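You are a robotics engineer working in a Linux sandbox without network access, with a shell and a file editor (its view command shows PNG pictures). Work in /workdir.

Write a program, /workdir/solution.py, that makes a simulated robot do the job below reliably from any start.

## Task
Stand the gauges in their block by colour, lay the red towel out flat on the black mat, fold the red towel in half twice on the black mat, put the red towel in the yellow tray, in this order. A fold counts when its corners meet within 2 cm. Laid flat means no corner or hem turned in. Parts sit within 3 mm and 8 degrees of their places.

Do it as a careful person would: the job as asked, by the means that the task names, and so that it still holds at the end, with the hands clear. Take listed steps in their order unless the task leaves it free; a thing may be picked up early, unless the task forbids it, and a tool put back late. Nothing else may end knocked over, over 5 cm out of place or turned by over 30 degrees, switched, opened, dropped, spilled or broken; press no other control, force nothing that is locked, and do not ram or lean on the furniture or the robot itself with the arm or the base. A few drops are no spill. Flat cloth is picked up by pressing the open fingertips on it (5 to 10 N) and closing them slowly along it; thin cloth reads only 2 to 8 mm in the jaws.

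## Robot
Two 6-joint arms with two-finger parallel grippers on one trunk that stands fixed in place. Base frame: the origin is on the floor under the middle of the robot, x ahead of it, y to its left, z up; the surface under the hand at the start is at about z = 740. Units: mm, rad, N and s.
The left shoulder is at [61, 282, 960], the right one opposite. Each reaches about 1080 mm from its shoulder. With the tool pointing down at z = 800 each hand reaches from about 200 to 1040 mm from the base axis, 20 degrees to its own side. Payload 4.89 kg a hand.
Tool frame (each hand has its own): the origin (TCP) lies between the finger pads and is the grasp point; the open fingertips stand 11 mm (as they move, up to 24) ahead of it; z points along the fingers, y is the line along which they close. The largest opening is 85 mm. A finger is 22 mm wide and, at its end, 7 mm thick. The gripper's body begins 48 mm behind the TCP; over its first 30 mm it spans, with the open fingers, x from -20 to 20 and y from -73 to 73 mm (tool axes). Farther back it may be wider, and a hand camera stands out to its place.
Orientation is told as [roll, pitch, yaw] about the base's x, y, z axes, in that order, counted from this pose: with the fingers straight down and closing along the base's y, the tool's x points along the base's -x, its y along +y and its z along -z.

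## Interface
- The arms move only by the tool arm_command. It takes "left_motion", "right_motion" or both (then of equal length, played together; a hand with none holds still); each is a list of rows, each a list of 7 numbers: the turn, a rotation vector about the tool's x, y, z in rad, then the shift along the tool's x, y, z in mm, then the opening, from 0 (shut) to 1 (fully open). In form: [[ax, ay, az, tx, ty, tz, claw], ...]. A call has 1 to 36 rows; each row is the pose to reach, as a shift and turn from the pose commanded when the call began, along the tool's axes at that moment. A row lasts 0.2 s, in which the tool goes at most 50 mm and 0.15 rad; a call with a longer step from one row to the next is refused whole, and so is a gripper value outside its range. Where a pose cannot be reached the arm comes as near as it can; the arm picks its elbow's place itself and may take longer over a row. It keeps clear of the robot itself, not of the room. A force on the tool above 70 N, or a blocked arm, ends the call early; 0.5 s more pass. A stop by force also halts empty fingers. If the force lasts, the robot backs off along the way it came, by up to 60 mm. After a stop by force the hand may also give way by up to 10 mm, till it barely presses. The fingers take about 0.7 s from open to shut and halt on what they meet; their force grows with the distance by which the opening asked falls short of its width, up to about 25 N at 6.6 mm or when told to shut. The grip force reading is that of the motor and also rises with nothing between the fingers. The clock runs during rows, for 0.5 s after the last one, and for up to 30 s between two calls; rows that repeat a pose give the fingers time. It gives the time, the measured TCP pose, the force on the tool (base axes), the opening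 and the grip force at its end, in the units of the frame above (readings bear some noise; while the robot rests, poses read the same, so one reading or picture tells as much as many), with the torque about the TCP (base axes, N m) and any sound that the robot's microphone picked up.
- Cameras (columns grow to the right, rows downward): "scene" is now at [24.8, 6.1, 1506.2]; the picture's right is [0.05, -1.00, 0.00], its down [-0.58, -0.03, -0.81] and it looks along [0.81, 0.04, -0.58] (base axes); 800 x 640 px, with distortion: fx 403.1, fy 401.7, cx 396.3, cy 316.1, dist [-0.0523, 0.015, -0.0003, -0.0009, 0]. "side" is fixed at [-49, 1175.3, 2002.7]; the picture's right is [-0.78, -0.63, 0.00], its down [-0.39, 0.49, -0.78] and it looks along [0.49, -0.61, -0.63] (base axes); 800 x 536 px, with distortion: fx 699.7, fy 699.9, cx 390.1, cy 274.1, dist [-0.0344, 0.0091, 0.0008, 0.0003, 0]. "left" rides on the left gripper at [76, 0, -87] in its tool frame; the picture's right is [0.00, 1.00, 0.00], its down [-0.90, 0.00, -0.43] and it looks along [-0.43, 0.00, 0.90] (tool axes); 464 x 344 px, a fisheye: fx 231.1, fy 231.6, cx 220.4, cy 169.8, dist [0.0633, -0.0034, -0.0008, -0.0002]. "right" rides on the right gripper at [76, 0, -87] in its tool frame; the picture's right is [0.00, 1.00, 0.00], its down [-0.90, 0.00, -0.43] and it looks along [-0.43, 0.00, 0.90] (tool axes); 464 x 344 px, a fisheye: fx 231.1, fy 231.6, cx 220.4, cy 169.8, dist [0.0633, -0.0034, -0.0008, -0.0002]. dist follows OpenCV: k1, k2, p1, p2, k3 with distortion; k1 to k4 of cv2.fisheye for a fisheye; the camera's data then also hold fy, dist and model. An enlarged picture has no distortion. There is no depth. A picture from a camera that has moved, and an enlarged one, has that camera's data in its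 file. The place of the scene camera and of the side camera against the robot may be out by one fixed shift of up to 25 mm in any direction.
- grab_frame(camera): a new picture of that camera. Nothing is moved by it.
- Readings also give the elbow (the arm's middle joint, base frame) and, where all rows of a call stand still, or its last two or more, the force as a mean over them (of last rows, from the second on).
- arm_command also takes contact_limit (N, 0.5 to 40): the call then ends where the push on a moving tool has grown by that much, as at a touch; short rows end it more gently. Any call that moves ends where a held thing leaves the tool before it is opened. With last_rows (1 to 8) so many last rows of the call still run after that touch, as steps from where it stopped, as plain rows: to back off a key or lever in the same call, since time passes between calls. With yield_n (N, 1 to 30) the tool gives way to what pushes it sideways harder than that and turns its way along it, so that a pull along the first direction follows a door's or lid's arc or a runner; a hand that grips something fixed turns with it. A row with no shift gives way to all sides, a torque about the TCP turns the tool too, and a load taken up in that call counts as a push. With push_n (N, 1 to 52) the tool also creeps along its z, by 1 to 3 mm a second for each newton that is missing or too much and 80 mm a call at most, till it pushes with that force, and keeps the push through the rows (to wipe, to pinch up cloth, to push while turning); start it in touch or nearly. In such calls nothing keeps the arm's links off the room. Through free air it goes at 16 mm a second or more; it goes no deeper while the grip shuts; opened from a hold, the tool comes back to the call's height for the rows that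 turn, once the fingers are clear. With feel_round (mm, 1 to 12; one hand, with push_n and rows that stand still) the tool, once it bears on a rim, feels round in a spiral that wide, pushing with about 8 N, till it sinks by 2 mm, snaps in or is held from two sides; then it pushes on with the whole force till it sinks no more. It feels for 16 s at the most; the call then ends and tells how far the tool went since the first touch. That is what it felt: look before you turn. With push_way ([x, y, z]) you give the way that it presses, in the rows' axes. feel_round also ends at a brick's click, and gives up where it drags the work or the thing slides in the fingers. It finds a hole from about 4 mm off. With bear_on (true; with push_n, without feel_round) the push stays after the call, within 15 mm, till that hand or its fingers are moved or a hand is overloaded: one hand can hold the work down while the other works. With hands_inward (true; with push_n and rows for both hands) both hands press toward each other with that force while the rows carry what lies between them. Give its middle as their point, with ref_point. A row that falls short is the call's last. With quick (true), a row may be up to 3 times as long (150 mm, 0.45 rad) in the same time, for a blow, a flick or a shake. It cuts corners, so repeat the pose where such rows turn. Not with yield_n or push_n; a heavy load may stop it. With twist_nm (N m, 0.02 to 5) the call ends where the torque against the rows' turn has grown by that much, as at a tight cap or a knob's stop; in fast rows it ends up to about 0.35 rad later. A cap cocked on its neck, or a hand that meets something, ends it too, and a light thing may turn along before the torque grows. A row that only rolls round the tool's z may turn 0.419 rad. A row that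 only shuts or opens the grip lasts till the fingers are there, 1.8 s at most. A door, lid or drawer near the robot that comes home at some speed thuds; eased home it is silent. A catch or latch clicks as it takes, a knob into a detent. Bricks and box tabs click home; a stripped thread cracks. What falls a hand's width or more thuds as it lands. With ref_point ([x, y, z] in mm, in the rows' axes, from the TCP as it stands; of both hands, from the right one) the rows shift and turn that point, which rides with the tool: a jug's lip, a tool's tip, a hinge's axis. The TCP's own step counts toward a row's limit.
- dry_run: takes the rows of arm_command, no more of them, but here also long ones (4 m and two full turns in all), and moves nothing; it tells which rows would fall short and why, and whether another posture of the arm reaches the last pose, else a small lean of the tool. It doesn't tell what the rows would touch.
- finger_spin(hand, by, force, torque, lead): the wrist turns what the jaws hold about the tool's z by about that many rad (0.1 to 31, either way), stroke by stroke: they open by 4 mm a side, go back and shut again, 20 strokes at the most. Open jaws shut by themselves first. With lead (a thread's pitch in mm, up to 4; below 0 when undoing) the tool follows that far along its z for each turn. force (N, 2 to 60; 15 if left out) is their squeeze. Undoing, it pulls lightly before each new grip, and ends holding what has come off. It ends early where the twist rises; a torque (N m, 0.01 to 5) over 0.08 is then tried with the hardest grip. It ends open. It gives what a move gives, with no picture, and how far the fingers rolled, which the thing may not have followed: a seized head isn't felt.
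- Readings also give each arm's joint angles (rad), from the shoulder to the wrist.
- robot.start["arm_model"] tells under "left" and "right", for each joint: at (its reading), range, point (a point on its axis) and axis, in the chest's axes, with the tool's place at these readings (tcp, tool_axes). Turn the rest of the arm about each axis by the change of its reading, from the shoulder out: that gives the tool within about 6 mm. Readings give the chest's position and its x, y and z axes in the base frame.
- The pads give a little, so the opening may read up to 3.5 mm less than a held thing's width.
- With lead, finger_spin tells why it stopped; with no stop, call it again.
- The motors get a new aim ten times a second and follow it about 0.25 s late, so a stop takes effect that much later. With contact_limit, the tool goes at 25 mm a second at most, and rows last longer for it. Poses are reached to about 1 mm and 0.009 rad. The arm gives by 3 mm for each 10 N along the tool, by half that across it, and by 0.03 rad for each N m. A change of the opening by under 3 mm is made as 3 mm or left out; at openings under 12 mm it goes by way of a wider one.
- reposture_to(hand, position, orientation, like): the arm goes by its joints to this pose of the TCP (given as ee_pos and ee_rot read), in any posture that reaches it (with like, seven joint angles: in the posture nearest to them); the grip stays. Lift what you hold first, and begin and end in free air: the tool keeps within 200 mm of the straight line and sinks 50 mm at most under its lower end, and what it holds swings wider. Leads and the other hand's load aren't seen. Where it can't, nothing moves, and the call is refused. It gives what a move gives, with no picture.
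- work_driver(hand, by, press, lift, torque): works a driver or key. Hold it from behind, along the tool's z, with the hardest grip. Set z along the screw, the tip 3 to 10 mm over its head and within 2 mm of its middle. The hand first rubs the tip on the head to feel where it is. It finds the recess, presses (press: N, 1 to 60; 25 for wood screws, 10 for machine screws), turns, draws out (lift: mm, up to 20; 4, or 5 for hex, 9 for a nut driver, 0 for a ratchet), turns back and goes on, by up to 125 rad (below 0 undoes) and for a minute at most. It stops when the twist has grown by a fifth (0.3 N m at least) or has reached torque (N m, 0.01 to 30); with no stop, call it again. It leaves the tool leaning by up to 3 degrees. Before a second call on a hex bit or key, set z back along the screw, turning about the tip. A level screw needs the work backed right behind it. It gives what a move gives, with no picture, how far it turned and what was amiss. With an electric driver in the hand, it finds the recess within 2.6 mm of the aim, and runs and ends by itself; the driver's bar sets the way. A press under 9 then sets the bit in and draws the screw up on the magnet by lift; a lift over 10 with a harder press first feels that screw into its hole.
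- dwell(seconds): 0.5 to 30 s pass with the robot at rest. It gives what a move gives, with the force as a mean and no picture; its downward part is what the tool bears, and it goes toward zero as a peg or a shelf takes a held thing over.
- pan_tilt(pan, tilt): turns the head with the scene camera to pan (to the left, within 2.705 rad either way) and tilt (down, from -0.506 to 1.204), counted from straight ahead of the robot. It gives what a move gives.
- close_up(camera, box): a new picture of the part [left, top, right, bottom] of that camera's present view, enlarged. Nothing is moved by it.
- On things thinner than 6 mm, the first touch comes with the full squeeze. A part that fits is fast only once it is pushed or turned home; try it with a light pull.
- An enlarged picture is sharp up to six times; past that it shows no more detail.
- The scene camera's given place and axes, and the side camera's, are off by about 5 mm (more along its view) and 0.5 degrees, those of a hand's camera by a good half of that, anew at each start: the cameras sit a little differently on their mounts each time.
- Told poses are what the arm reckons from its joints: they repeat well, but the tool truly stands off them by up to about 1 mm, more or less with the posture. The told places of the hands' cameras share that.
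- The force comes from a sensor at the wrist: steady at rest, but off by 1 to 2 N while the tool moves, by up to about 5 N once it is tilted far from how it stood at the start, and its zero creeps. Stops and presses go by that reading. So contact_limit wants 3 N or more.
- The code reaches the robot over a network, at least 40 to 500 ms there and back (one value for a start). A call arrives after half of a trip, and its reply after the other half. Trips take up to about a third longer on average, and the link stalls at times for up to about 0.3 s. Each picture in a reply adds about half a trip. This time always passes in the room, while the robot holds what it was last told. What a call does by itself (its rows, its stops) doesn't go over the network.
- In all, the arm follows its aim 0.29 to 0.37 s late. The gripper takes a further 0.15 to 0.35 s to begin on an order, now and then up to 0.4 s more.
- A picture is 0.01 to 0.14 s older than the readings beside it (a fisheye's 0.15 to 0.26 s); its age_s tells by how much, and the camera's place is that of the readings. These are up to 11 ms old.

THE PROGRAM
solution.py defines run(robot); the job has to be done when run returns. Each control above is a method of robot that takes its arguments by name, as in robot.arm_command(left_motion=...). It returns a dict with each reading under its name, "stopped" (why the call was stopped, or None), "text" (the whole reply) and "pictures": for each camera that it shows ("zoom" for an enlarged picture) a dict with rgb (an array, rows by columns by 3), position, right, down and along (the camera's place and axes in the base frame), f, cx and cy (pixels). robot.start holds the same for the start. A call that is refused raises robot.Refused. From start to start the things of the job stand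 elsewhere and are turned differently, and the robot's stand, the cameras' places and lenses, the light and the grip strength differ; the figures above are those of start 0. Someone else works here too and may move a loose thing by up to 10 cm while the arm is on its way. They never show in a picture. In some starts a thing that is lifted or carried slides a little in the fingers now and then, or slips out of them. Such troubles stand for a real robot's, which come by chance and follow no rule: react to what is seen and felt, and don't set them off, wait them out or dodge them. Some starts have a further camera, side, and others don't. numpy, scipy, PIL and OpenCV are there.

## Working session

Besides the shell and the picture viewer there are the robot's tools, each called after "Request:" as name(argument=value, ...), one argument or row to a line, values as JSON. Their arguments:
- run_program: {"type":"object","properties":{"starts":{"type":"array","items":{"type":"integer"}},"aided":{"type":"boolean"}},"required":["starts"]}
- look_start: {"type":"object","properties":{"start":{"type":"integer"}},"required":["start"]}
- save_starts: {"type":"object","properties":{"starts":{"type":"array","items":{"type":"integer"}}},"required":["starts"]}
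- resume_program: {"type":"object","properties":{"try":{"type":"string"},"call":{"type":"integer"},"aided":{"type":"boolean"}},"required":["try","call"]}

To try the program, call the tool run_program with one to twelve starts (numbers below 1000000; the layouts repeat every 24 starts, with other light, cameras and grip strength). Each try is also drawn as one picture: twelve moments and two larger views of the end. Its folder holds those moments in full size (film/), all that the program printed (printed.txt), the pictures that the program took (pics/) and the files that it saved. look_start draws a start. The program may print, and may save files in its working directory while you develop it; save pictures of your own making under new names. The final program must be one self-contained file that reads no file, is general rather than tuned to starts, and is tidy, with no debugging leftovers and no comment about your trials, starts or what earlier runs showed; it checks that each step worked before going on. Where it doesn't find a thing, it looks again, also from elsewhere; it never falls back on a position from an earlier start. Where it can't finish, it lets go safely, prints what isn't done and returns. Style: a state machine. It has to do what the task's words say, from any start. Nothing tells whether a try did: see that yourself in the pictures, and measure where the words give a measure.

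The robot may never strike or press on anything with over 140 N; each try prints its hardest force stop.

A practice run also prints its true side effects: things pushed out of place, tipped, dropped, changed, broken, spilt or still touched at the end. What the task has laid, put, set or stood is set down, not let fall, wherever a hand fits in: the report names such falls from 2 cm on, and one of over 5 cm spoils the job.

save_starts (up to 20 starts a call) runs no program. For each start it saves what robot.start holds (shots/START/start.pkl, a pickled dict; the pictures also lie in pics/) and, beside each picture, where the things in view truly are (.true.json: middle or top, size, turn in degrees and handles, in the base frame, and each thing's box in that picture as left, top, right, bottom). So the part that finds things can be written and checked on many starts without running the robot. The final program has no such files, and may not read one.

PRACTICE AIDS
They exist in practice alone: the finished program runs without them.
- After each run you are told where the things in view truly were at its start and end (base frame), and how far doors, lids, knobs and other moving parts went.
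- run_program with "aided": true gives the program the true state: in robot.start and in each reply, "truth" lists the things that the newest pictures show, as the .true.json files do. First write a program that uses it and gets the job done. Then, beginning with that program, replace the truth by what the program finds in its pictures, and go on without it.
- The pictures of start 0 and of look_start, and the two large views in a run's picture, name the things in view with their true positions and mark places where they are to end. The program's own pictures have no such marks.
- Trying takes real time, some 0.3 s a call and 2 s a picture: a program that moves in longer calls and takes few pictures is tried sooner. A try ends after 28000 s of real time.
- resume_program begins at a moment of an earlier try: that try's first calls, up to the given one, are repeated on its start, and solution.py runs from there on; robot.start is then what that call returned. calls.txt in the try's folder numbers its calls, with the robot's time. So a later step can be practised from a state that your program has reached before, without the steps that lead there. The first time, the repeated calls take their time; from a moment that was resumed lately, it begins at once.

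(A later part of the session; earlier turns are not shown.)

Request:
run_program(
  starts=[72,73,74,75,76,77,78,79,80,81,82,93],
  aided=true,
)

```text
start 72: the program ran to its end; ended at 4994 s after 1599 calls; force stops 0; side effects: none; picture: runs/045_start72/film.png
truly, at the start (base frame, mm): red pin gauge middle [699.0, 373.0, 751.0], turned -89.0 degrees; orange pin gauge middle [831.0, 287.0, 751.0], turned 4.0 degrees; yellow pin gauge middle [700.0, 322.0, 770.0], turned -101.0 degrees; green pin gauge middle [691.0, 480.0, 770.0], turned 111.0 degrees; blue pin gauge middle [637.0, 313.0, 770.0], turned -44.0 degrees; black pin gauge middle [809.0, 382.0, 774.0], turned -92.0 degrees; red towel middle [695.0, -354.0, 760.0], its own corners [[702.0, -393.0, 743.0], [715.0, -438.0, 763.0], [728.0, -441.0, 770.0], [660.0, -225.0, 741.0]], 26% lying open; black mat top [850.0, 30.0, 742.0], turned -90.0 degrees; towel tray top [999.0, -385.0, 744.0], turned -90.0 degrees; grey drip stand middle [782.0, 383.0, 752.0], turned -92.0 degrees
truly, at the end (base frame, mm): red pin gauge middle [948.0, 420.0, 779.0], turned -82.0 degrees; orange pin gauge middle [947.0, 369.0, 779.0], turned 152.0 degrees; yellow pin gauge middle [947.0, 319.0, 779.0], turned -90.0 degrees; green pin gauge middle [893.0, 419.0, 779.0], turned 100.0 degrees; blue pin gauge middle [894.0, 369.0, 779.0], turned -59.0 degrees; black pin gauge middle [894.0, 319.0, 779.0], turned -85.0 degrees; red towel middle [765.0, 43.0, 746.0], its own corners [[643.0, -147.0, 743.0], [654.0, 130.0, 745.0], [888.0, 229.0, 745.0], [930.0, -69.0, 760.0]], 89% lying open; black mat top [850.0, 30.0, 742.0], turned -90.0 degrees; towel tray top [999.0, -385.0, 744.0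], turned -90.0 degrees; grey drip stand middle [782.0, 383.0, 752.0], turned -92.0 degrees
Stopped, since the step open_towel keeps going wrong. Not done: the towel is not in the tray.

start 73: the program ran to its end; ended at 762 s after 273 calls; force stops 0; side effects: none; picture: runs/045_start73/film.png
truly, at the start (base frame, mm): red pin gauge middle [679.0, 311.0, 750.0], turned 57.0 degrees; orange pin gauge middle [760.0, 227.0, 770.0], turned -8.0 degrees; yellow pin gauge middle [680.0, 235.0, 770.0], turned -94.0 degrees; green pin gauge middle [792.0, 433.0, 770.0], turned -177.0 degrees; blue pin gauge middle [802.0, 470.0, 770.0], turned -1.0 degrees; black pin gauge middle [850.0, 340.0, 767.0], turned -28.0 degrees; red towel middle [732.0, -362.0, 758.0], its own corners [[721.0, -381.0, 741.0], [746.0, -447.0, 758.0], [783.0, -449.0, 744.0], [714.0, -268.0, 741.0]], 23% lying open; black mat top [850.0, -20.0, 742.0], turned -90.0 degrees; towel tray top [1087.0, -376.0, 744.0], turned -88.0 degrees; grey drip stand middle [780.0, 320.0, 752.0], turned -90.0 degrees
truly, at the end (base frame, mm): red pin gauge middle [947.0, 369.0, 779.0], turned 82.0 degrees; orange pin gauge middle [947.0, 320.0, 779.0], turned -12.0 degrees; yellow pin gauge middle [948.0, 270.0, 779.0], turned -94.0 degrees; green pin gauge middle [893.0, 370.0, 779.0], turned -160.0 degrees; blue pin gauge middle [893.0, 320.0, 779.0], turned -67.0 degrees; black pin gauge middle [893.0, 270.0, 779.0], turned -26.0 degrees; red towel middle [1078.0, -385.0, 750.0], its own corners [[997.0, -317.0, 747.0], [1016.0, -310.0, 760.0], [1011.0, -292.0, 747.0], [999.0, -321.0, 754.0]], 25% lying open; black mat top [850.0, -20.0, 742.0], turned -90.0 degrees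; towel tray top [1087.0, -376.0, 744.0], turned -88.0 degrees

start 74: the program ran to its end; ended at 674 s after 256 calls; force stops 0; side effects: none; picture: runs/045_start74/film.png
truly, at the start (base frame, mm): red pin gauge middle [686.0, 348.0, 750.0], turned -44.0 degrees; orange pin gauge middle [807.0, 320.0, 774.0], turned -90.0 degrees; yellow pin gauge middle [757.0, 279.0, 770.0], turned 15.0 degrees; green pin gauge middle [681.0, 460.0, 770.0], turned -6.0 degrees; blue pin gauge middle [682.0, 415.0, 770.0], turned -71.0 degrees; black pin gauge middle [847.0, 391.0, 770.0], turned -146.0 degrees; red towel middle [748.0, -345.0, 761.0], its own corners [[740.0, -364.0, 741.0], [728.0, -433.0, 759.0], [718.0, -407.0, 773.0], [702.0, -234.0, 741.0]], 23% lying open; black mat top [850.0, 30.0, 742.0], turned -90.0 degrees; towel tray top [1053.0, -366.0, 744.0], turned -70.0 degrees
truly, at the end (base frame, mm): red pin gauge middle [948.0, 419.0, 779.0], turned 90.0 degrees; orange pin gauge middle [947.0, 370.0, 779.0], turned -71.0 degrees; yellow pin gauge middle [947.0, 320.0, 779.0], turned 26.0 degrees; green pin gauge middle [893.0, 419.0, 779.0], turned 61.0 degrees; blue pin gauge middle [894.0, 370.0, 779.0], turned -88.0 degrees; black pin gauge middle [893.0, 319.0, 779.0], turned -150.0 degrees; red towel middle [1054.0, -373.0, 748.0], its own corners [[961.0, -317.0, 747.0], [958.0, -316.0, 745.0], [967.0, -318.0, 757.0], [964.0, -311.0, 749.0]], 26% lying open; black mat top [850.0, 30.0, 742.0], turned -90.0 degrees; towel tray top [1053.0, -366.0, 744.0], turned -70.0 degrees

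start 75: the program ran to its end; ended at 761 s after 270 calls; force stops 0; side effects: none; picture: runs/045_start75/film.png
truly, at the start (base frame, mm): red pin gauge middle [753.0, 470.0, 774.0], turned -90.0 degrees; orange pin gauge middle [821.0, 352.0, 752.0], turned -179.0 degrees; yellow pin gauge middle [676.0, 418.0, 770.0], turned 39.0 degrees; green pin gauge middle [732.0, 562.0, 770.0], turned 15.0 degrees; blue pin gauge middle [743.0, 612.0, 770.0], turned 159.0 degrees; black pin gauge middle [851.0, 530.0, 770.0], turned 60.0 degrees; red towel middle [720.0, -260.0, 763.0], its own corners [[699.0, -278.0, 741.0], [706.0, -336.0, 759.0], [710.0, -346.0, 751.0], [692.0, -154.0, 741.0]], 22% lying open; black mat top [850.0, 130.0, 742.0], turned -90.0 degrees; towel tray top [1079.0, -261.0, 744.0], turned -59.0 degrees; grey drip stand middle [780.0, 470.0, 752.0], turned -90.0 degrees
truly, at the end (base frame, mm): red pin gauge middle [947.0, 520.0, 779.0], turned -86.0 degrees; orange pin gauge middle [947.0, 470.0, 779.0], turned -83.0 degrees; yellow pin gauge middle [947.0, 419.0, 779.0], turned 22.0 degrees; green pin gauge middle [894.0, 519.0, 779.0], turned 18.0 degrees; blue pin gauge middle [893.0, 470.0, 779.0], turned 162.0 degrees; black pin gauge middle [894.0, 419.0, 779.0], turned 56.0 degrees; red towel middle [1058.0, -264.0, 750.0], its own corners [[965.0, -204.0, 754.0], [961.0, -221.0, 745.0], [962.0, -217.0, 746.0], [965.0, -205.0, 752.0]], 24% lying open; black mat top [850.0, 130.0, 742.0], turned -90.0 degrees; towel tray top [1079.0, -261.0, 744.0], turned -59.0 degrees; grey drip stand middle [780.0, 470.0, 752.0], turned -90.0 degrees

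start 76: the program ran to its end; ended at 661 s after 264 calls; force stops 0; side effects: none; picture: runs/045_start76/film.png
truly, at the start (base frame, mm): red pin gauge middle [708.0, 293.0, 750.0], turned -168.0 degrees; orange pin gauge middle [815.0, 250.0, 770.0], turned 21.0 degrees; yellow pin gauge middle [755.0, 257.0, 750.0], turned -9.0 degrees; green pin gauge middle [840.0, 414.0, 774.0], turned -97.0 degrees; blue pin gauge middle [646.0, 268.0, 770.0], turned -178.0 degrees; black pin gauge middle [833.0, 365.0, 774.0], turned -97.0 degrees; red towel middle [716.0, -390.0, 762.0], its own corners [[697.0, -409.0, 741.0], [729.0, -479.0, 747.0], [673.0, -446.0, 771.0], [749.0, -326.0, 741.0]], 20% lying open; black mat top [850.0, -20.0, 742.0], turned -90.0 degrees; towel tray top [1073.0, -411.0, 744.0], turned -82.0 degrees
truly, at the end (base frame, mm): red pin gauge middle [947.0, 369.0, 779.0], turned 98.0 degrees; orange pin gauge middle [947.0, 319.0, 779.0], turned 39.0 degrees; yellow pin gauge middle [948.0, 269.0, 779.0], turned -115.0 degrees; green pin gauge middle [894.0, 369.0, 779.0], turned -108.0 degrees; blue pin gauge middle [893.0, 319.0, 779.0], turned 168.0 degrees; black pin gauge middle [893.0, 269.0, 779.0], turned -99.0 degrees; red towel middle [1076.0, -417.0, 750.0], its own corners [[1002.0, -327.0, 750.0], [1002.0, -350.0, 745.0], [1001.0, -351.0, 746.0], [1002.0, -326.0, 745.0]], 25% lying open; black mat top [850.0, -20.0, 742.0], turned -90.0 degrees; towel tray top [1073.0, -411.0, 744.0], turned -82.0 degrees

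start 77: the program ran to its end; ended at 1185 s after 393 calls; force stops 0; side effects: none; picture: runs/045_start77/film.png
truly, at the start (base frame, mm): red pin gauge middle [668.0, 370.0, 750.0], turned -73.0 degrees; orange pin gauge middle [832.0, 219.0, 770.0], turned 59.0 degrees; yellow pin gauge middle [712.0, 274.0, 770.0], turned 71.0 degrees; green pin gauge middle [833.0, 441.0, 770.0], turned -51.0 degrees; blue pin gauge middle [639.0, 425.0, 770.0], turned -133.0 degrees; black pin gauge middle [807.0, 320.0, 774.0], turned -90.0 degrees; red towel middle [724.0, -401.0, 760.0], its own corners [[721.0, -420.0, 741.0], [760.0, -488.0, 754.0], [755.0, -486.0, 775.0], [663.0, -297.0, 741.0]], 24% lying open; black mat top [850.0, -20.0, 742.0], turned -90.0 degrees; towel tray top [1055.0, -417.0, 744.0], turned -98.0 degrees; grey drip stand middle [780.0, 320.0, 752.0], turned -90.0 degrees
truly, at the end (base frame, mm): red pin gauge middle [947.0, 369.0, 779.0], turned 80.0 degrees; orange pin gauge middle [948.0, 319.0, 779.0], turned 68.0 degrees; yellow pin gauge middle [947.0, 270.0, 779.0], turned 72.0 degrees; green pin gauge middle [894.0, 370.0, 779.0], turned -67.0 degrees; blue pin gauge middle [893.0, 319.0, 779.0], turned -114.0 degrees; black pin gauge middle [893.0, 269.0, 779.0], turned -78.0 degrees; red towel middle [1092.0, -431.0, 753.0], its own corners [[1030.0, -339.0, 747.0], [1025.0, -354.0, 755.0], [1046.0, -349.0, 748.0], [1035.0, -347.0, 749.0]], 23% lying open; black mat top [850.0, -20.0, 742.0], turned -90.0 degrees; towel tray top [1055.0, -417.0, 744.0], turned -98.0 degrees

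start 78: the program ran to its end; ended at 1212 s after 402 calls; force stops 0; side effects: none; picture: runs/045_start78/film.png
truly, at the start (base frame, mm): red pin gauge middle [644.0, 337.0, 750.0], turned -4.0 degrees; orange pin gauge middle [826.0, 259.0, 751.0], turned 174.0 degrees; yellow pin gauge middle [666.0, 270.0, 770.0], turned 126.0 degrees; green pin gauge middle [645.0, 486.0, 770.0], turned 142.0 degrees; blue pin gauge middle [704.0, 450.0, 770.0], turned 120.0 degrees; black pin gauge middle [807.0, 370.0, 774.0], turned -90.0 degrees; red towel middle [741.0, -336.0, 760.0], its own corners [[731.0, -364.0, 741.0], [734.0, -412.0, 766.0], [739.0, -415.0, 766.0], [700.0, -224.0, 741.0]], 23% lying open; black mat top [850.0, 30.0, 742.0], turned -90.0 degrees; towel tray top [1080.0, -365.0, 744.0], turned -84.0 degrees; grey drip stand middle [780.0, 370.0, 752.0], turned -90.0 degrees
truly, at the end (base frame, mm): red pin gauge middle [947.0, 419.0, 779.0], turned 81.0 degrees; orange pin gauge middle [947.0, 369.0, 779.0], turned -153.0 degrees; yellow pin gauge middle [947.0, 319.0, 779.0], turned 113.0 degrees; green pin gauge middle [893.0, 419.0, 779.0], turned 155.0 degrees; blue pin gauge middle [894.0, 370.0, 779.0], turned 107.0 degrees; black pin gauge middle [893.0, 319.0, 779.0], turned -102.0 degrees; red towel middle [1086.0, -370.0, 750.0], its own corners [[1020.0, -294.0, 749.0], [1018.0, -289.0, 749.0], [1019.0, -290.0, 747.0], [1017.0, -294.0, 748.0]], 24% lying open; black mat top [850.0, 30.0, 742.0], turned -90.0 degrees; towel tray top [1080.0, -365.0, 744.0], turned -84.0 degrees

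start 79: the program ran to its end; ended at 2039 s after 673 calls; force stops 0; side effects: none; picture: runs/045_start79/film.png
truly, at the start (base frame, mm): red pin gauge middle [711.0, 364.0, 750.0], turned 174.0 degrees; orange pin gauge middle [839.0, 288.0, 770.0], turned 34.0 degrees; yellow pin gauge middle [774.0, 264.0, 770.0], turned -54.0 degrees; green pin gauge middle [895.0, 516.0, 770.0], turned 132.0 degrees; blue pin gauge middle [852.0, 533.0, 770.0], turned -100.0 degrees; black pin gauge middle [853.0, 439.0, 770.0], turned 87.0 degrees; red towel middle [723.0, -347.0, 758.0], its own corners [[727.0, -388.0, 744.0], [746.0, -439.0, 763.0], [731.0, -414.0, 763.0], [697.0, -238.0, 741.0]], 28% lying open; black mat top [850.0, 30.0, 742.0], turned -90.0 degrees; towel tray top [1066.0, -339.0, 744.0], turned -85.0 degrees; grey drip stand middle [780.0, 370.0, 752.0], turned -90.0 degrees
truly, at the end (base frame, mm): red pin gauge middle [947.0, 420.0, 779.0], turned 97.0 degrees; orange pin gauge middle [947.0, 370.0, 779.0], turned 44.0 degrees; yellow pin gauge middle [948.0, 320.0, 779.0], turned -35.0 degrees; green pin gauge middle [893.0, 420.0, 779.0], turned 122.0 degrees; blue pin gauge middle [893.0, 370.0, 779.0], turned -120.0 degrees; black pin gauge middle [894.0, 320.0, 779.0], turned 78.0 degrees; red towel middle [1066.0, -350.0, 750.0], its own corners [[981.0, -266.0, 751.0], [987.0, -298.0, 745.0], [987.0, -296.0, 747.0], [980.0, -267.0, 749.0]], 26% lying open; black mat top [850.0, 30.0, 742.0], turned -90.0 degrees; towel tray top [1066.0, -339.0, 744.0], turned -85.0 degrees

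start 80: the program ran to its end; ended at 597 s after 243 calls; force stops 0; side effects: none; picture: runs/045_start80/film.png
truly, at the start (base frame, mm): red pin gauge middle [698.0, 376.0, 751.0], turned -87.0 degrees; orange pin gauge middle [846.0, 281.0, 770.0], turned -179.0 degrees; yellow pin gauge middle [696.0, 302.0, 751.0], turned -93.0 degrees; green pin gauge middle [922.0, 532.0, 770.0], turned -134.0 degrees; blue pin gauge middle [762.0, 490.0, 770.0], turned 135.0 degrees; black pin gauge middle [853.0, 356.0, 770.0], turned 96.0 degrees; red towel middle [717.0, -348.0, 760.0], its own corners [[722.0, -379.0, 745.0], [724.0, -434.0, 754.0], [715.0, -435.0, 756.0], [690.0, -228.0, 741.0]], 22% lying open; black mat top [850.0, 30.0, 742.0], turned -90.0 degrees; towel tray top [1060.0, -366.0, 744.0], turned -105.0 degrees; grey drip stand middle [780.0, 370.0, 752.0], turned -90.0 degrees
truly, at the end (base frame, mm): red pin gauge middle [947.0, 420.0, 779.0], turned -92.0 degrees; orange pin gauge middle [948.0, 370.0, 779.0], turned -157.0 degrees; yellow pin gauge middle [948.0, 320.0, 779.0], turned -171.0 degrees; green pin gauge middle [893.0, 419.0, 779.0], turned -137.0 degrees; blue pin gauge middle [894.0, 369.0, 779.0], turned 145.0 degrees; black pin gauge middle [894.0, 320.0, 779.0], turned 95.0 degrees; red towel middle [1053.0, -374.0, 749.0], its own corners [[998.0, -278.0, 755.0], [1004.0, -277.0, 745.0], [1004.0, -280.0, 747.0], [999.0, -275.0, 749.0]], 26% lying open; black mat top [850.0, 30.0, 742.0], turned -90.0 degrees; towel tray top [1060.0, -366.0, 744.0], turned -105.0 degrees

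start 81: the program ran to its end; ended at 3301 s after 1064 calls; force stops 0; side effects: none; picture: runs/045_start81/film.png
truly, at the start (base frame, mm): red pin gauge middle [688.0, 299.0, 750.0], turned 177.0 degrees; orange pin gauge middle [807.0, 320.0, 774.0], turned -90.0 degrees; yellow pin gauge middle [660.0, 367.0, 770.0], turned 19.0 degrees; green pin gauge middle [873.0, 491.0, 770.0], turned -67.0 degrees; blue pin gauge middle [674.0, 483.0, 770.0], turned -50.0 degrees; black pin gauge middle [807.0, 370.0, 774.0], turned -90.0 degrees; red towel middle [734.0, -344.0, 759.0], its own corners [[728.0, -379.0, 741.0], [733.0, -431.0, 768.0], [730.0, -417.0, 774.0], [733.0, -235.0, 741.0]], 25% lying open; black mat top [850.0, 30.0, 742.0], turned -90.0 degrees; towel tray top [1017.0, -335.0, 744.0], turned -93.0 degrees; grey drip stand middle [780.0, 370.0, 752.0], turned -90.0 degrees
truly, at the end (base frame, mm): red pin gauge middle [947.0, 420.0, 779.0], turned 100.0 degrees; orange pin gauge middle [948.0, 370.0, 779.0], turned -118.0 degrees; yellow pin gauge middle [947.0, 320.0, 779.0], turned 16.0 degrees; green pin gauge middle [893.0, 420.0, 779.0], turned -81.0 degrees; blue pin gauge middle [893.0, 370.0, 779.0], turned -68.0 degrees; black pin gauge middle [893.0, 320.0, 779.0], turned -71.0 degrees; red towel middle [1039.0, -333.0, 751.0], its own corners [[975.0, -255.0, 755.0], [969.0, -259.0, 758.0], [969.0, -249.0, 746.0], [998.0, -255.0, 759.0]], 24% lying open; black mat top [850.0, 30.0, 742.0], turned -90.0 degrees; towel tray top [1017.0, -335.0, 744.0], turned -93.0 degrees

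start 82: the program ran to its end; ended at 839 s after 317 calls; force stops 0; side effects: none; picture: runs/045_start82/film.png
truly, at the start (base frame, mm): red pin gauge middle [706.0, 391.0, 750.0], turned 174.0 degrees; orange pin gauge middle [749.0, 270.0, 770.0], turned 48.0 degrees; yellow pin gauge middle [659.0, 340.0, 770.0], turned 119.0 degrees; green pin gauge middle [842.0, 487.0, 770.0], turned -33.0 degrees; blue pin gauge middle [654.0, 406.0, 770.0], turned -48.0 degrees; black pin gauge middle [807.0, 370.0, 774.0], turned -90.0 degrees; red towel middle [736.0, -334.0, 760.0], its own corners [[733.0, -362.0, 741.0], [733.0, -417.0, 755.0], [739.0, -423.0, 752.0], [707.0, -216.0, 741.0]], 23% lying open; black mat top [850.0, 30.0, 742.0], turned -90.0 degrees; towel tray top [1054.0, -338.0, 744.0], turned -86.0 degrees; grey drip stand middle [780.0, 370.0, 752.0], turned -90.0 degrees
truly, at the end (base frame, mm): red pin gauge middle [947.0, 419.0, 779.0], turned -167.0 degrees; orange pin gauge middle [947.0, 370.0, 779.0], turned 28.0 degrees; yellow pin gauge middle [947.0, 320.0, 779.0], turned 109.0 degrees; green pin gauge middle [893.0, 420.0, 779.0], turned -52.0 degrees; blue pin gauge middle [893.0, 369.0, 779.0], turned -35.0 degrees; black pin gauge middle [894.0, 320.0, 779.0], turned -82.0 degrees; red towel middle [1061.0, -342.0, 751.0], its own corners [[992.0, -268.0, 748.0], [991.0, -264.0, 747.0], [992.0, -254.0, 751.0], [992.0, -253.0, 749.0]], 24% lying open; black mat top [850.0, 30.0, 742.0], turned -90.0 degrees; towel tray top [1054.0, -338.0, 744.0], turned -86.0 degrees

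start 93: the program ran to its end; ended at 666 s after 264 calls; force stops 0; side effects: none; picture: runs/045_start93/film.png
truly, at the start (base frame, mm): red pin gauge middle [689.0, 347.0, 751.0], turned -85.0 degrees; orange pin gauge middle [822.0, 216.0, 770.0], turned 70.0 degrees; yellow pin gauge middle [762.0, 220.0, 770.0], turned -48.0 degrees; green pin gauge middle [792.0, 383.0, 774.0], turned -79.0 degrees; blue pin gauge middle [654.0, 301.0, 770.0], turned 25.0 degrees; black pin gauge middle [833.0, 385.0, 751.0], turned 168.0 degrees; red towel middle [718.0, -393.0, 759.0], its own corners [[713.0, -412.0, 741.0], [721.0, -473.0, 747.0], [734.0, -501.0, 741.0], [696.0, -283.0, 741.0]], 21% lying open; black mat top [850.0, -20.0, 742.0], turned -90.0 degrees; towel tray top [1015.0, -412.0, 744.0], turned -101.0 degrees; grey drip stand middle [775.0, 328.0, 752.0], turned -79.0 degrees
truly, at the end (base frame, mm): red pin gauge middle [948.0, 370.0, 779.0], turned -161.0 degrees; orange pin gauge middle [948.0, 320.0, 779.0], turned 76.0 degrees; yellow pin gauge middle [947.0, 269.0, 779.0], turned -68.0 degrees; green pin gauge middle [893.0, 370.0, 779.0], turned -71.0 degrees; blue pin gauge middle [893.0, 320.0, 779.0], turned 18.0 degrees; black pin gauge middle [893.0, 270.0, 779.0], turned 38.0 degrees; red towel middle [1034.0, -420.0, 751.0], its own corners [[989.0, -320.0, 745.0], [986.0, -325.0, 746.0], [978.0, -320.0, 751.0], [970.0, -338.0, 750.0]], 25% lying open; black mat top [850.0, -20.0, 742.0], turned -90.0 degrees; towel tray top [1015.0, -412.0, 744.0], turned -101.0 degrees
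```

```bash
cd /workdir; for s in 72 73 74 75 76 77 78 79 80 81 82 93; do echo "== $s"; grep "halves\|\] once\|clamped \[\|laid\|withdrawn\|twice\|regrip\|at rim\|in tray\|stowed" runs/045_start$s/log.txt | sed -e 's/ t=[0-9.None]* w=[0-9]*//' | awk '{printf "%s", $1; for(i=2;i<=NF;i++) if($i ~ /^ERR/ ) printf " %s=%s", $(i-1) ~ /^[0-9]/ ? "regrip" : $(i-1), substr($i,6); printf " "}' | sed -e 's/\[[0-9]*\] //g' -e 's/\[[0-9]*\] laid/ laid/g' -e 's/\[[0-9]*\] //g' | fold -w 230; echo; done
```

```text
== 72
halves=9 once=9 laid=34 withdrawn=13 twice=13 regrip=14 rim=17 twice=18 halves=16 once=16 laid=34 withdrawn=16 twice=16 regrip=11 rim=11 twice=12 halves=14 once=14 laid=32 withdrawn=13 twice=13 halves=19 once=20 laid=31 withdrawn=
29 twice=29 regrip=26 rim=18 twice=18 
== 73
halves=20 once=19 laid=27 withdrawn=23 twice=23 regrip=24 rim=26 tray=33 stowed=32 
== 74
halves=14 once=14 laid=37 withdrawn=18 twice=18 regrip=11 rim=12 tray=13 stowed=15 
== 75
halves=8 once=8 laid=38 withdrawn=17 twice=17 regrip=17 rim=18 tray=22 stowed=20 
== 76
halves=11 once=11 laid=34 withdrawn=17 twice=17 regrip=15 rim=19 tray=25 stowed=25 
== 77
halves=22 once=22 laid=27 withdrawn=24 twice=24 regrip=24 rim=25 tray=24 stowed=23 
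== 78
halves=9 once=9 laid=27 withdrawn=10 twice=10 regrip=7 rim=7 tray=6 stowed=5 
== 79
halves=57 once=57 halves=11 once=11 laid=35 withdrawn=13 twice=13 halves=14 once=14 laid=26 withdrawn=22 twice=22 regrip=21 rim=30 tray=34 stowed=33 
== 80
halves=6 once=7 laid=36 withdrawn=13 twice=13 regrip=12 rim=10 tray=9 stowed=12 
== 81
halves=7 once=7 laid=36 withdrawn=15 twice=15 halves=31 once=31 halves=15 once=15 laid=33 withdrawn=14 twice=14 regrip=13 rim=12 twice=12 halves=26 once=26 laid=33 withdrawn=28 twice=28 regrip=32 rim=35 tray=33 stowed=32 
== 82
halves=51 once=52 halves=7 once=7 laid=34 withdrawn=16 twice=16 regrip=16 rim=14 tray=15 stowed=15 
== 93
halves=8 once=8 laid=35 withdrawn=16 twice=16 regrip=18 rim=19 tray=27 stowed=27 
```

```bash
cd /workdir; for s in 73 75 76 79 93 77; do echo "== $s"; grep "\] quad\|\] once\|clamped \[\|laid\|withdrawn\|twice\|regrip\|at rim\|in tray\|stowed" runs/045_start$s/log.txt | tail -10 | sed -e 's/ t=[0-9.None]* w=[0-9]*//' -e 's/\.0//g' -e 's/  */ /g' | cut -c1-215; done
```

```text
== 73
[239] quad [[991, 150], [665, 129], [688, -195], [1017, -182]] len [333.,327.,325.,329.] gap [2.,5.,1.,2.] bulge 2.80 rough [ 9.2,10.9,10.9, 8.9]
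[248] once ERR1=19 [[ 699.48, 132.47], [ 564.32,-167.79]] [145.42,146.41] 329.28 0.51 | [[705,128,748],[583,-169,724],[572,-169,740],[700,123,756]] 0.49
[251] clamped [ 571.5,-162.4, 742. ] 3.20 [-1.2, 1.5,-2.2] | [[705,127,748],[584,-169,741],[572,-171,743],[699,123,756]] 0.5
[252] laid ERR2=27 3.20 [-0.35,-0.32, 0.15] [-0.45,-0.33,-0.31] | [[702,125,747],[717,118,768],[708,123,773],[698,118,756]] 0.24
[256] withdrawn ERR2=23 | [[702,125,745],[714,124,765],[704,133,750],[698,119,755]] 0.26
[259] twice ERR2=23 [[865, 84], [703, 142], [645, -15], [808, -75]] len [168.,172.,167.,174.] gap [15., 7., 2.,12.] bulge 10.80 0.27 | [[702,125,745],[714,124,765],[704,133,750],[698,119,755]] 0.26
[264] regrip 2.50 ERR2=24 | [[700,119,744],[715,119,763],[707,130,748],[698,113,754]] 0.24
[265] at rim ERR2=26 | [[849,-132,744],[868,-130,760],[862,-117,746],[850,-139,754]] 0.22
[267] in tray ERR2=33 [1132.41,-446.97, 761.78] 0.80 [-1.3, 0.5,-0.7] | [[997,-317,747],[1016,-310,761],[1011,-292,748],[999,-322,755]] 0.24
[272] stowed ERR2=32 111.12 len [139.,167.,176.,160.] gap [ 2.,18., 4., 0.] bulge 14.30 0.23
== 75
[236] quad [[1000, 296], [669, 296], [673, -34], [1002, -34]] len [330.,331.,330.,329.] gap [1.,1.,5.,2.] bulge 3.29 rough [14.2,13.5,15.4,13.2]
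[245] once ERR1=8 [[698.23,2572], [566.15,-48.17]] [147.88,1443] 332.54 0.52 | [[573,-52,732],[699,250,743],[699,254,745],[573,-44,734]] 0.5
[248] clamped [571.1,-41.5,743.1] 2.90 [-3.2,-1.4,-0.8] | [[571,-52,743],[699,250,743],[699,254,745],[570,-46,744]] 0.5
[249] laid ERR2=38 2.90 [-0.46,-01, 0.55] [-0.48,-0.25,-0.53] | [[714,252,777],[698,248,743],[698,251,745],[704,245,776]] 0.25
[253] withdrawn ERR2=17 | [[705,259,754],[698,248,743],[698,251,745],[699,252,752]] 0.26
[256] twice ERR2=17 [[860, 194], [704, 264], [638, 109], [798, 47]] len [159.,171.,168.,171.] gap [10., 3., 3., 3.] bulge 7.67 0.26 | [[705,259,754],[698,248,743],[698,251,745],[699,252,752]] 0.26
[261] regrip 3.20 ERR2=17 | [[705,251,752],[695,240,743],[697,243,744],[700,244,750]] 0.23
[262] at rim ERR2=18 | [[836,-35,751],[825,-47,743],[827,-44,744],[831,-42,749]] 0.21
[264] in tray ERR2=22 [11253,-302.17, 762.13] 0.80 [ 1.4,-1.6, 0.3] | [[964,-201,753],[961,-221,745],[961,-217,746],[965,-204,751]] 0.23
[269] stowed ERR2=20 123.11 len [143.,180.,174.,164.] gap [10.,13., 4., 1.] bulge 11.60 0.24
== 76
[230] quad [[1003, 138], [674, 150], [661, -180], [989, -189]] len [328.,329.,330.,327.] gap [3.,2.,1.,2.] bulge 3.76 rough [ 8.2, 9.1,11.8, 7.7]
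[239] once ERR1=11 [[ 701.99, 132.64], [ 562.26,-166.13]] [142.91,148.67] 329.83 0.52 | [[576,-170,732],[711,125,744],[702,130,743],[569,-164,738]] 0.5
[242] clamped [ 572.1,-160.6, 743.1] 2.40 [-0.8,-1.2,-1.9] | [[574,-171,742],[711,125,744],[702,130,743],[568,-165,743]] 0.5
[243] laid ERR2=34 2.40 [0.13,0.33,0.35] [-04,-0.32, 0.29] | [[714,128,774],[711,125,743],[701,127,743],[702,122,776]] 0.24
[247] withdrawn ERR2=17 | [[706,139,750],[711,125,743],[701,127,744],[695,131,744]] 0.26
[250] twice ERR2=17 [[865, 78], [702, 144], [641, -9], [796, -72]] len [165.,176.,164.,168.] gap [13., 6., 5., 3.] bulge 91 0.26 | [[706,139,750],[711,125,743],[701,127,744],[695,131,744]] 0.26
[255] regrip 3.60 ERR2=15 | [[709,134,749],[710,122,743],[704,121,744],[699,126,744]] 0.23
[256] at rim ERR2=19 | [[842,-146,745],[842,-162,743],[837,-164,744],[835,-155,743]] 0.21
[258] in tray ERR2=25 [1129.11,-482.49, 761.47] 0.80 [ 0.4,-1.5, 0.1] | [[1002,-327,752],[1002,-350,745],[1001,-351,746],[1002,-326,745]] 0.24
[263] stowed ERR2=25 102.77 len [151.,160.,169.,160.] gap [3.,6.,3.,2.] bulge 9.21 0.23
== 79
[639] quad [[1006, 196], [675, 197], [671, -132], [999, -136]] len [333.,331.,329.,329.] gap [7.,2.,2.,0.] bulge 4.58 rough [13. ,11.4,12.2,11.4]
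[648] once ERR1=14 [[ 704.54, 184.42], [ 564.36,-116.14]] [140.64,1468] 331.64 0.52 | [[583,-124,731],[709,174,748],[704,180,751],[577,-113,725]] 0.49
[651] clamped [ 572.6,-109.8, 743.9] 2.40 [-1.8, 2. ,-0.2] | [[580,-124,743],[709,174,748],[704,180,751],[571,-114,744]] 0.49
[652] laid ERR2=26 2.40 [ 0.77,-07, 0.45] [0.24,0.86,0.32] | [[722,180,771],[710,173,750],[707,177,753],[705,173,776]] 0.23
[656] withdrawn ERR2=22 | [[718,190,760],[709,174,747],[707,177,751],[706,182,762]] 0.25
[659] twice ERR2=22 [[869, 128], [712, 202], [646, 48], [801, -20]] len [163.,173.,167.,169.] gap [ 8.,10., 4., 2.] bulge 11.38 0.26 | [[718,190,760],[709,174,747],[707,177,751],[706,182,762]] 0.25
[664] regrip 4.30 ERR2=21 | [[716,188,752],[708,170,746],[707,172,748],[705,180,752]] 0.22
[665] at rim ERR2=30 | [[856,-69,750],[852,-98,746],[851,-96,749],[847,-81,749]] 0.21
[667] in tray ERR2=34 [1131.49,-411.55, 762.48] 0.80 [-1.8, 0. ,-0.3] | [[981,-266,750],[987,-299,745],[987,-296,747],[980,-267,749]] 0.24
[672] stowed ERR2=33 99.44 len [169.,157.,177.,166.] gap [2.,5.,3.,2.] bulge 11.32 0.25
== 93
[230] quad [[976, 153], [650, 144], [659, -186], [989, -174]] len [328.,327.,330.,330.] gap [3.,4.,2.,5.] bulge 8.11 rough [7.4,8.9,7.8,7.1]
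[239] once ERR1=8 [[ 703.91, 137.56], [ 564.31,-1625]] [140.82,146.12] 330.53 0.51 | [[712,132,743],[705,128,743],[569,-164,734],[573,-160,734]] 0.5
[242] clamped [ 571. ,-155.6, 742.5] 2.80 [-3.1,-2.4,-0.7] | [[712,132,743],[705,128,743],[567,-163,744],[571,-162,743]] 0.5
[243] laid ERR2=35 2.80 [ 0.18,-0.13,-0.45] [ 0.35, 0.44,-11] | [[711,131,743],[705,125,743],[704,131,777],[709,133,776]] 0.26
[247] withdrawn ERR2=16 | [[711,131,743],[704,127,743],[697,139,746],[701,137,748]] 0.26
[250] twice ERR2=16 [[867, 82], [697, 142], [641, -13], [799, -75]] len [171.,180.,165.,169.] gap [14., 2., 2., 2.] bulge 11.16 0.27 | [[711,131,743],[704,127,743],[697,139,746],[701,137,748]] 0.26
[255] regrip 3.20 ERR2=18 | [[711,129,743],[705,125,743],[700,134,749],[696,121,750]] 0.23
[256] at rim ERR2=19 | [[831,-108,743],[828,-113,744],[822,-106,747],[820,-122,749]] 0.2
[258] in tray ERR2=27 [1084.16,-494.33, 762.77] 0.52 [ 0.1,-0.5, 0.8] | [[990,-320,745],[986,-325,746],[978,-320,751],[970,-338,750]] 0.23
[263] stowed ERR2=27 89.59 len [147.,168.,170.,163.] gap [1.,6.,4.,2.] bulge 66 0.24
== 77
[359] quad [[987, 144], [660, 130], [673, -198], [1000, -188]] len [332.,328.,328.,327.] gap [2.,3.,3.,4.] bulge 2.59 rough [ 7.5, 9.8,10.4, 7.3]
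[368] once ERR1=22 [[ 703.15, 133.63], [ 5668,-175.72]] [141.44,140.46] 338.35 0.51 | [[715,130,748],[699,118,756],[583,-180,741],[578,-166,745]] 0.49
[371] clamped [ 570.9,-169.8, 742.5] 2.40 [0.4,0.8,1.7] | [[715,130,748],[699,118,756],[582,-180,743],[575,-167,742]] 0.49
[372] laid ERR2=27 2.40 [-0.14, 0.42, 0.75] [-0.54, 0.62, 0.29] | [[710,124,747],[697,110,758],[718,120,768],[709,119,774]] 0.24
[376] withdrawn ERR2=24 | [[710,124,745],[696,113,753],[716,124,745],[704,121,744]] 0.25
[379] twice ERR2=24 [[868, 66], [701, 132], [646, -27], [807, -76]] len [154.,179.,168.,168.] gap [ 7.,11., 3., 4.] bulge 6.63 0.26 | [[710,124,745],[696,113,753],[716,124,745],[704,121,744]] 0.25
[384] regrip 2.70 ERR2=24 | [[707,118,744],[699,103,753],[719,114,746],[707,111,746]] 0.22
[385] at rim ERR2=25 | [[848,-117,744],[841,-133,751],[864,-125,745],[852,-125,745]] 0.21
[387] in tray ERR2=24 [1129.99,-495.39, 767.29] 0.80 [-0.5, 0.5, 1.4] | [[1030,-339,746],[1024,-353,755],[1046,-348,748],[1035,-347,749]] 0.21
[392] stowed ERR2=23 118.68 len [138.,186.,160.,158.] gap [4.,8.,4.,1.] bulge 13.20 0.23
```

```bash
cd /workdir; for s in 72 81 79; do echo "== $s"; grep "STATE\|RETRY" runs/045_start$s/log.txt | sed -e 's/ t=[0-9.None]* w=/ /' | awk '/RETRY/{ $3=""; printf "\n %s %s: ", $1,$2; for(i=4;i<=NF&&i<16;i++) printf "%s ", $i; printf "| "; next} {s=$4; if(s=="judge_towel"||s=="move_gauge")next; sub(/_towel/,"",s); printf "%s ", s}' | cut -c1-330; echo; done; grep "twice" runs/045_start{72,81,79}/log.txt | sed -e 's/ t=[0-9.None]* w=[0-9]*//' -e 's/\.0//g' -e 's/  */ /g' | cut -c15-200
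```

```text
== 72
find_places survey_gauges 
 [37 101]: the gauge has slipped from the fingers | survey_gauges 
 [150 447]: the red gauge is no longer where it was | survey_gauges check_gauges find open lay smooth open lay smooth fold_once fold_again judge_packet stow 
 [313 2098]: the tray is not in clear view | find_packet judge_packet open lay smooth fold_once fold_again judge_packet stow 
 [409 3321]: the tray is not in clear view | find_packet judge_packet open lay smooth fold_once fold_again judge_packet open lay open lay 
 [592 5763]: the towel has slipped from the fingers | find open lay smooth turn_out_corners turn_out_corners smooth turn_out_corners turn_out_corners smooth smooth open lay smooth turn_out_corners turn_out_corners open lay smooth turn_out_corners turn_out_corners smooth smooth smooth open lay smooth turn_out_corners turn_out_cor
 [980 9168]: the tray is not in clear view | find_packet judge_packet open lay smooth turn_out_corners turn_out_corners open lay smooth turn_out_corners turn_out_corners smooth smooth smooth open lay smooth smooth turn_out_corners turn_out_corners smooth smooth open lay smooth turn_out_corners turn_out_corners open lay smooth sm

== 81
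find_places survey_gauges check_gauges find open 
 [168 593]: the towel has slipped from the fingers | find open lay smooth fold_once fold_again judge_packet open 
 [287 2223]: a hand did not get to the towel | find open lay smooth turn_out_corners turn_out_corners open lay smooth fold_once 
 [433 3793]: the halves do not lie evenly | find open lay open 
 [490 4504]: a hand did not get to the towel | find open 
 [496 4528]: a hand did not get to the towel | find open 
 [502 4556]: a hand did not get to the towel | find open lay smooth smooth fold_once fold_again judge_packet stow 
 [596 5414]: the tray is not in clear view | find_packet judge_packet open lay open lay open lay open lay smooth smooth smooth turn_out_corners smooth turn_out_corners open lay smooth turn_out_corners turn_out_corners smooth smooth smooth open lay smooth turn_out_corners turn_out_corners smooth turn_out_corners turn_out_corners 

== 79
find_places survey_gauges check_gauges find open 
 [180 684]: the fingers did not catch the towel | find open lay smooth smooth turn_out_corners turn_out_corners smooth fold_once 
 [277 1650]: the halves do not lie evenly | find open lay open lay smooth turn_out_corners turn_out_corners fold_once fold_again judge_packet open lay smooth smooth turn_out_corners turn_out_corners smooth smooth open lay open lay open lay smooth smooth turn_out_corners turn_out_corners open lay smooth turn_out_corners fold_once

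72/log.txt:[306] twice ERR2=13 [[859, 123], [701, 185], [637, 35], [794, -33]] len [169.,170.,163.,171.] gap [2.,1.,5.,2.] bulge 3.47 0.26 | [[701,183,748],[698,173,743],[705,179,743],[7
72/log.txt:[321] twice ERR2=18 [[966, -169], [818, -90], [774, -257], [935, -291]] len [125.,167.,172.,165.] gap [2.,9.,4.,2.] bulge 15.66 0.22 | [[826,-98,746],[819,-104,745],[823,-97,7
72/log.txt:[402] twice ERR2=16 [[863, 122], [703, 188], [641, 30], [798, -32]] len [167.,173.,169.,169.] gap [9.,2.,1.,2.] bulge 5.72 0.27 | [[703,183,756],[708,175,743],[705,173,744],[6
72/log.txt:[418] twice ERR2=12 [[965, -176], [818, -92], [774, -249], [932, -302]] len [130.,169.,163.,166.] gap [ 1.,11., 4., 3.] bulge 15.24 0.22 | [[826,-105,752],[833,-102,743],[830,
72/log.txt:[496] twice ERR2=13 [[860, 129], [700, 183], [641, 34], [818, -25]] len [160.,169.,160.,186.] gap [ 1., 3.,10.,23.] bulge 18.36 0.26 | [[701,181,744],[702,179,746],[711,178,74
72/log.txt:[973] twice ERR2=29 [[859, 129], [700, 189], [637, 35], [797, -29]] len [170.,170.,166.,172.] gap [4.,2.,4.,2.] bulge 3.65 0.27 | [[702,182,761],[712,160,745],[699,175,743],[6
72/log.txt:[989] twice ERR2=18 [[965, -166], [822, -82], [779, -246], [938, -292]] len [129.,166.,169.,166.] gap [ 4.,14., 4., 2.] bulge 19.59 0.21 | [[826,-103,757],[835,-112,745],[823,
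81/log.txt:[255] twice ERR2=15 [[863, 120], [703, 188], [645, 55], [801, -19]] len [152.,174.,145.,172.] gap [8.,0.,4.,2.] bulge 8.86 0.24 | [[708,186,751],[710,177,743],[703,175,745],[7
81/log.txt:[589] twice ERR2=14 [[855, 118], [702, 187], [641, 30], [808, -29]] len [153.,168.,169.,178.] gap [ 8.,14., 4.,11.] bulge 10.63 0.25 | [[700,172,746],[699,172,748],[711,176,74
81/log.txt:[605] twice ERR2=12 [[1006, -112], [823, -52], [784, -217], [960, -264]] len [159.,192.,169.,182.] gap [33.,10., 6., 7.] bulge 24.13 0.26 | [[826,-62,744],[824,-63,745],[833,-
81/log.txt:[1050] twice ERR2=28 [[868, 125], [703, 190], [641, 45], [802, -32]] len [170.,177.,158.,178.] gap [15., 8., 6., 7.] bulge 11.53 0.26 | [[700,176,760],[697,170,754],[702,173,7
79/log.txt:[376] twice ERR2=13 [[865, 126], [703, 192], [650, 55], [800, -21]] len [161.,175.,146.,168.] gap [12., 5., 2., 3.] bulge 8.94 0.24 | [[702,186,744],[697,181,744],[703,173,744
79/log.txt:[659] twice ERR2=22 [[869, 128], [712, 202], [646, 48], [801, -20]] len [163.,173.,167.,169.] gap [ 8.,10., 4., 2.] bulge 11.38 0.26 | [[718,190,760],[709,174,747],[707,177,75
```

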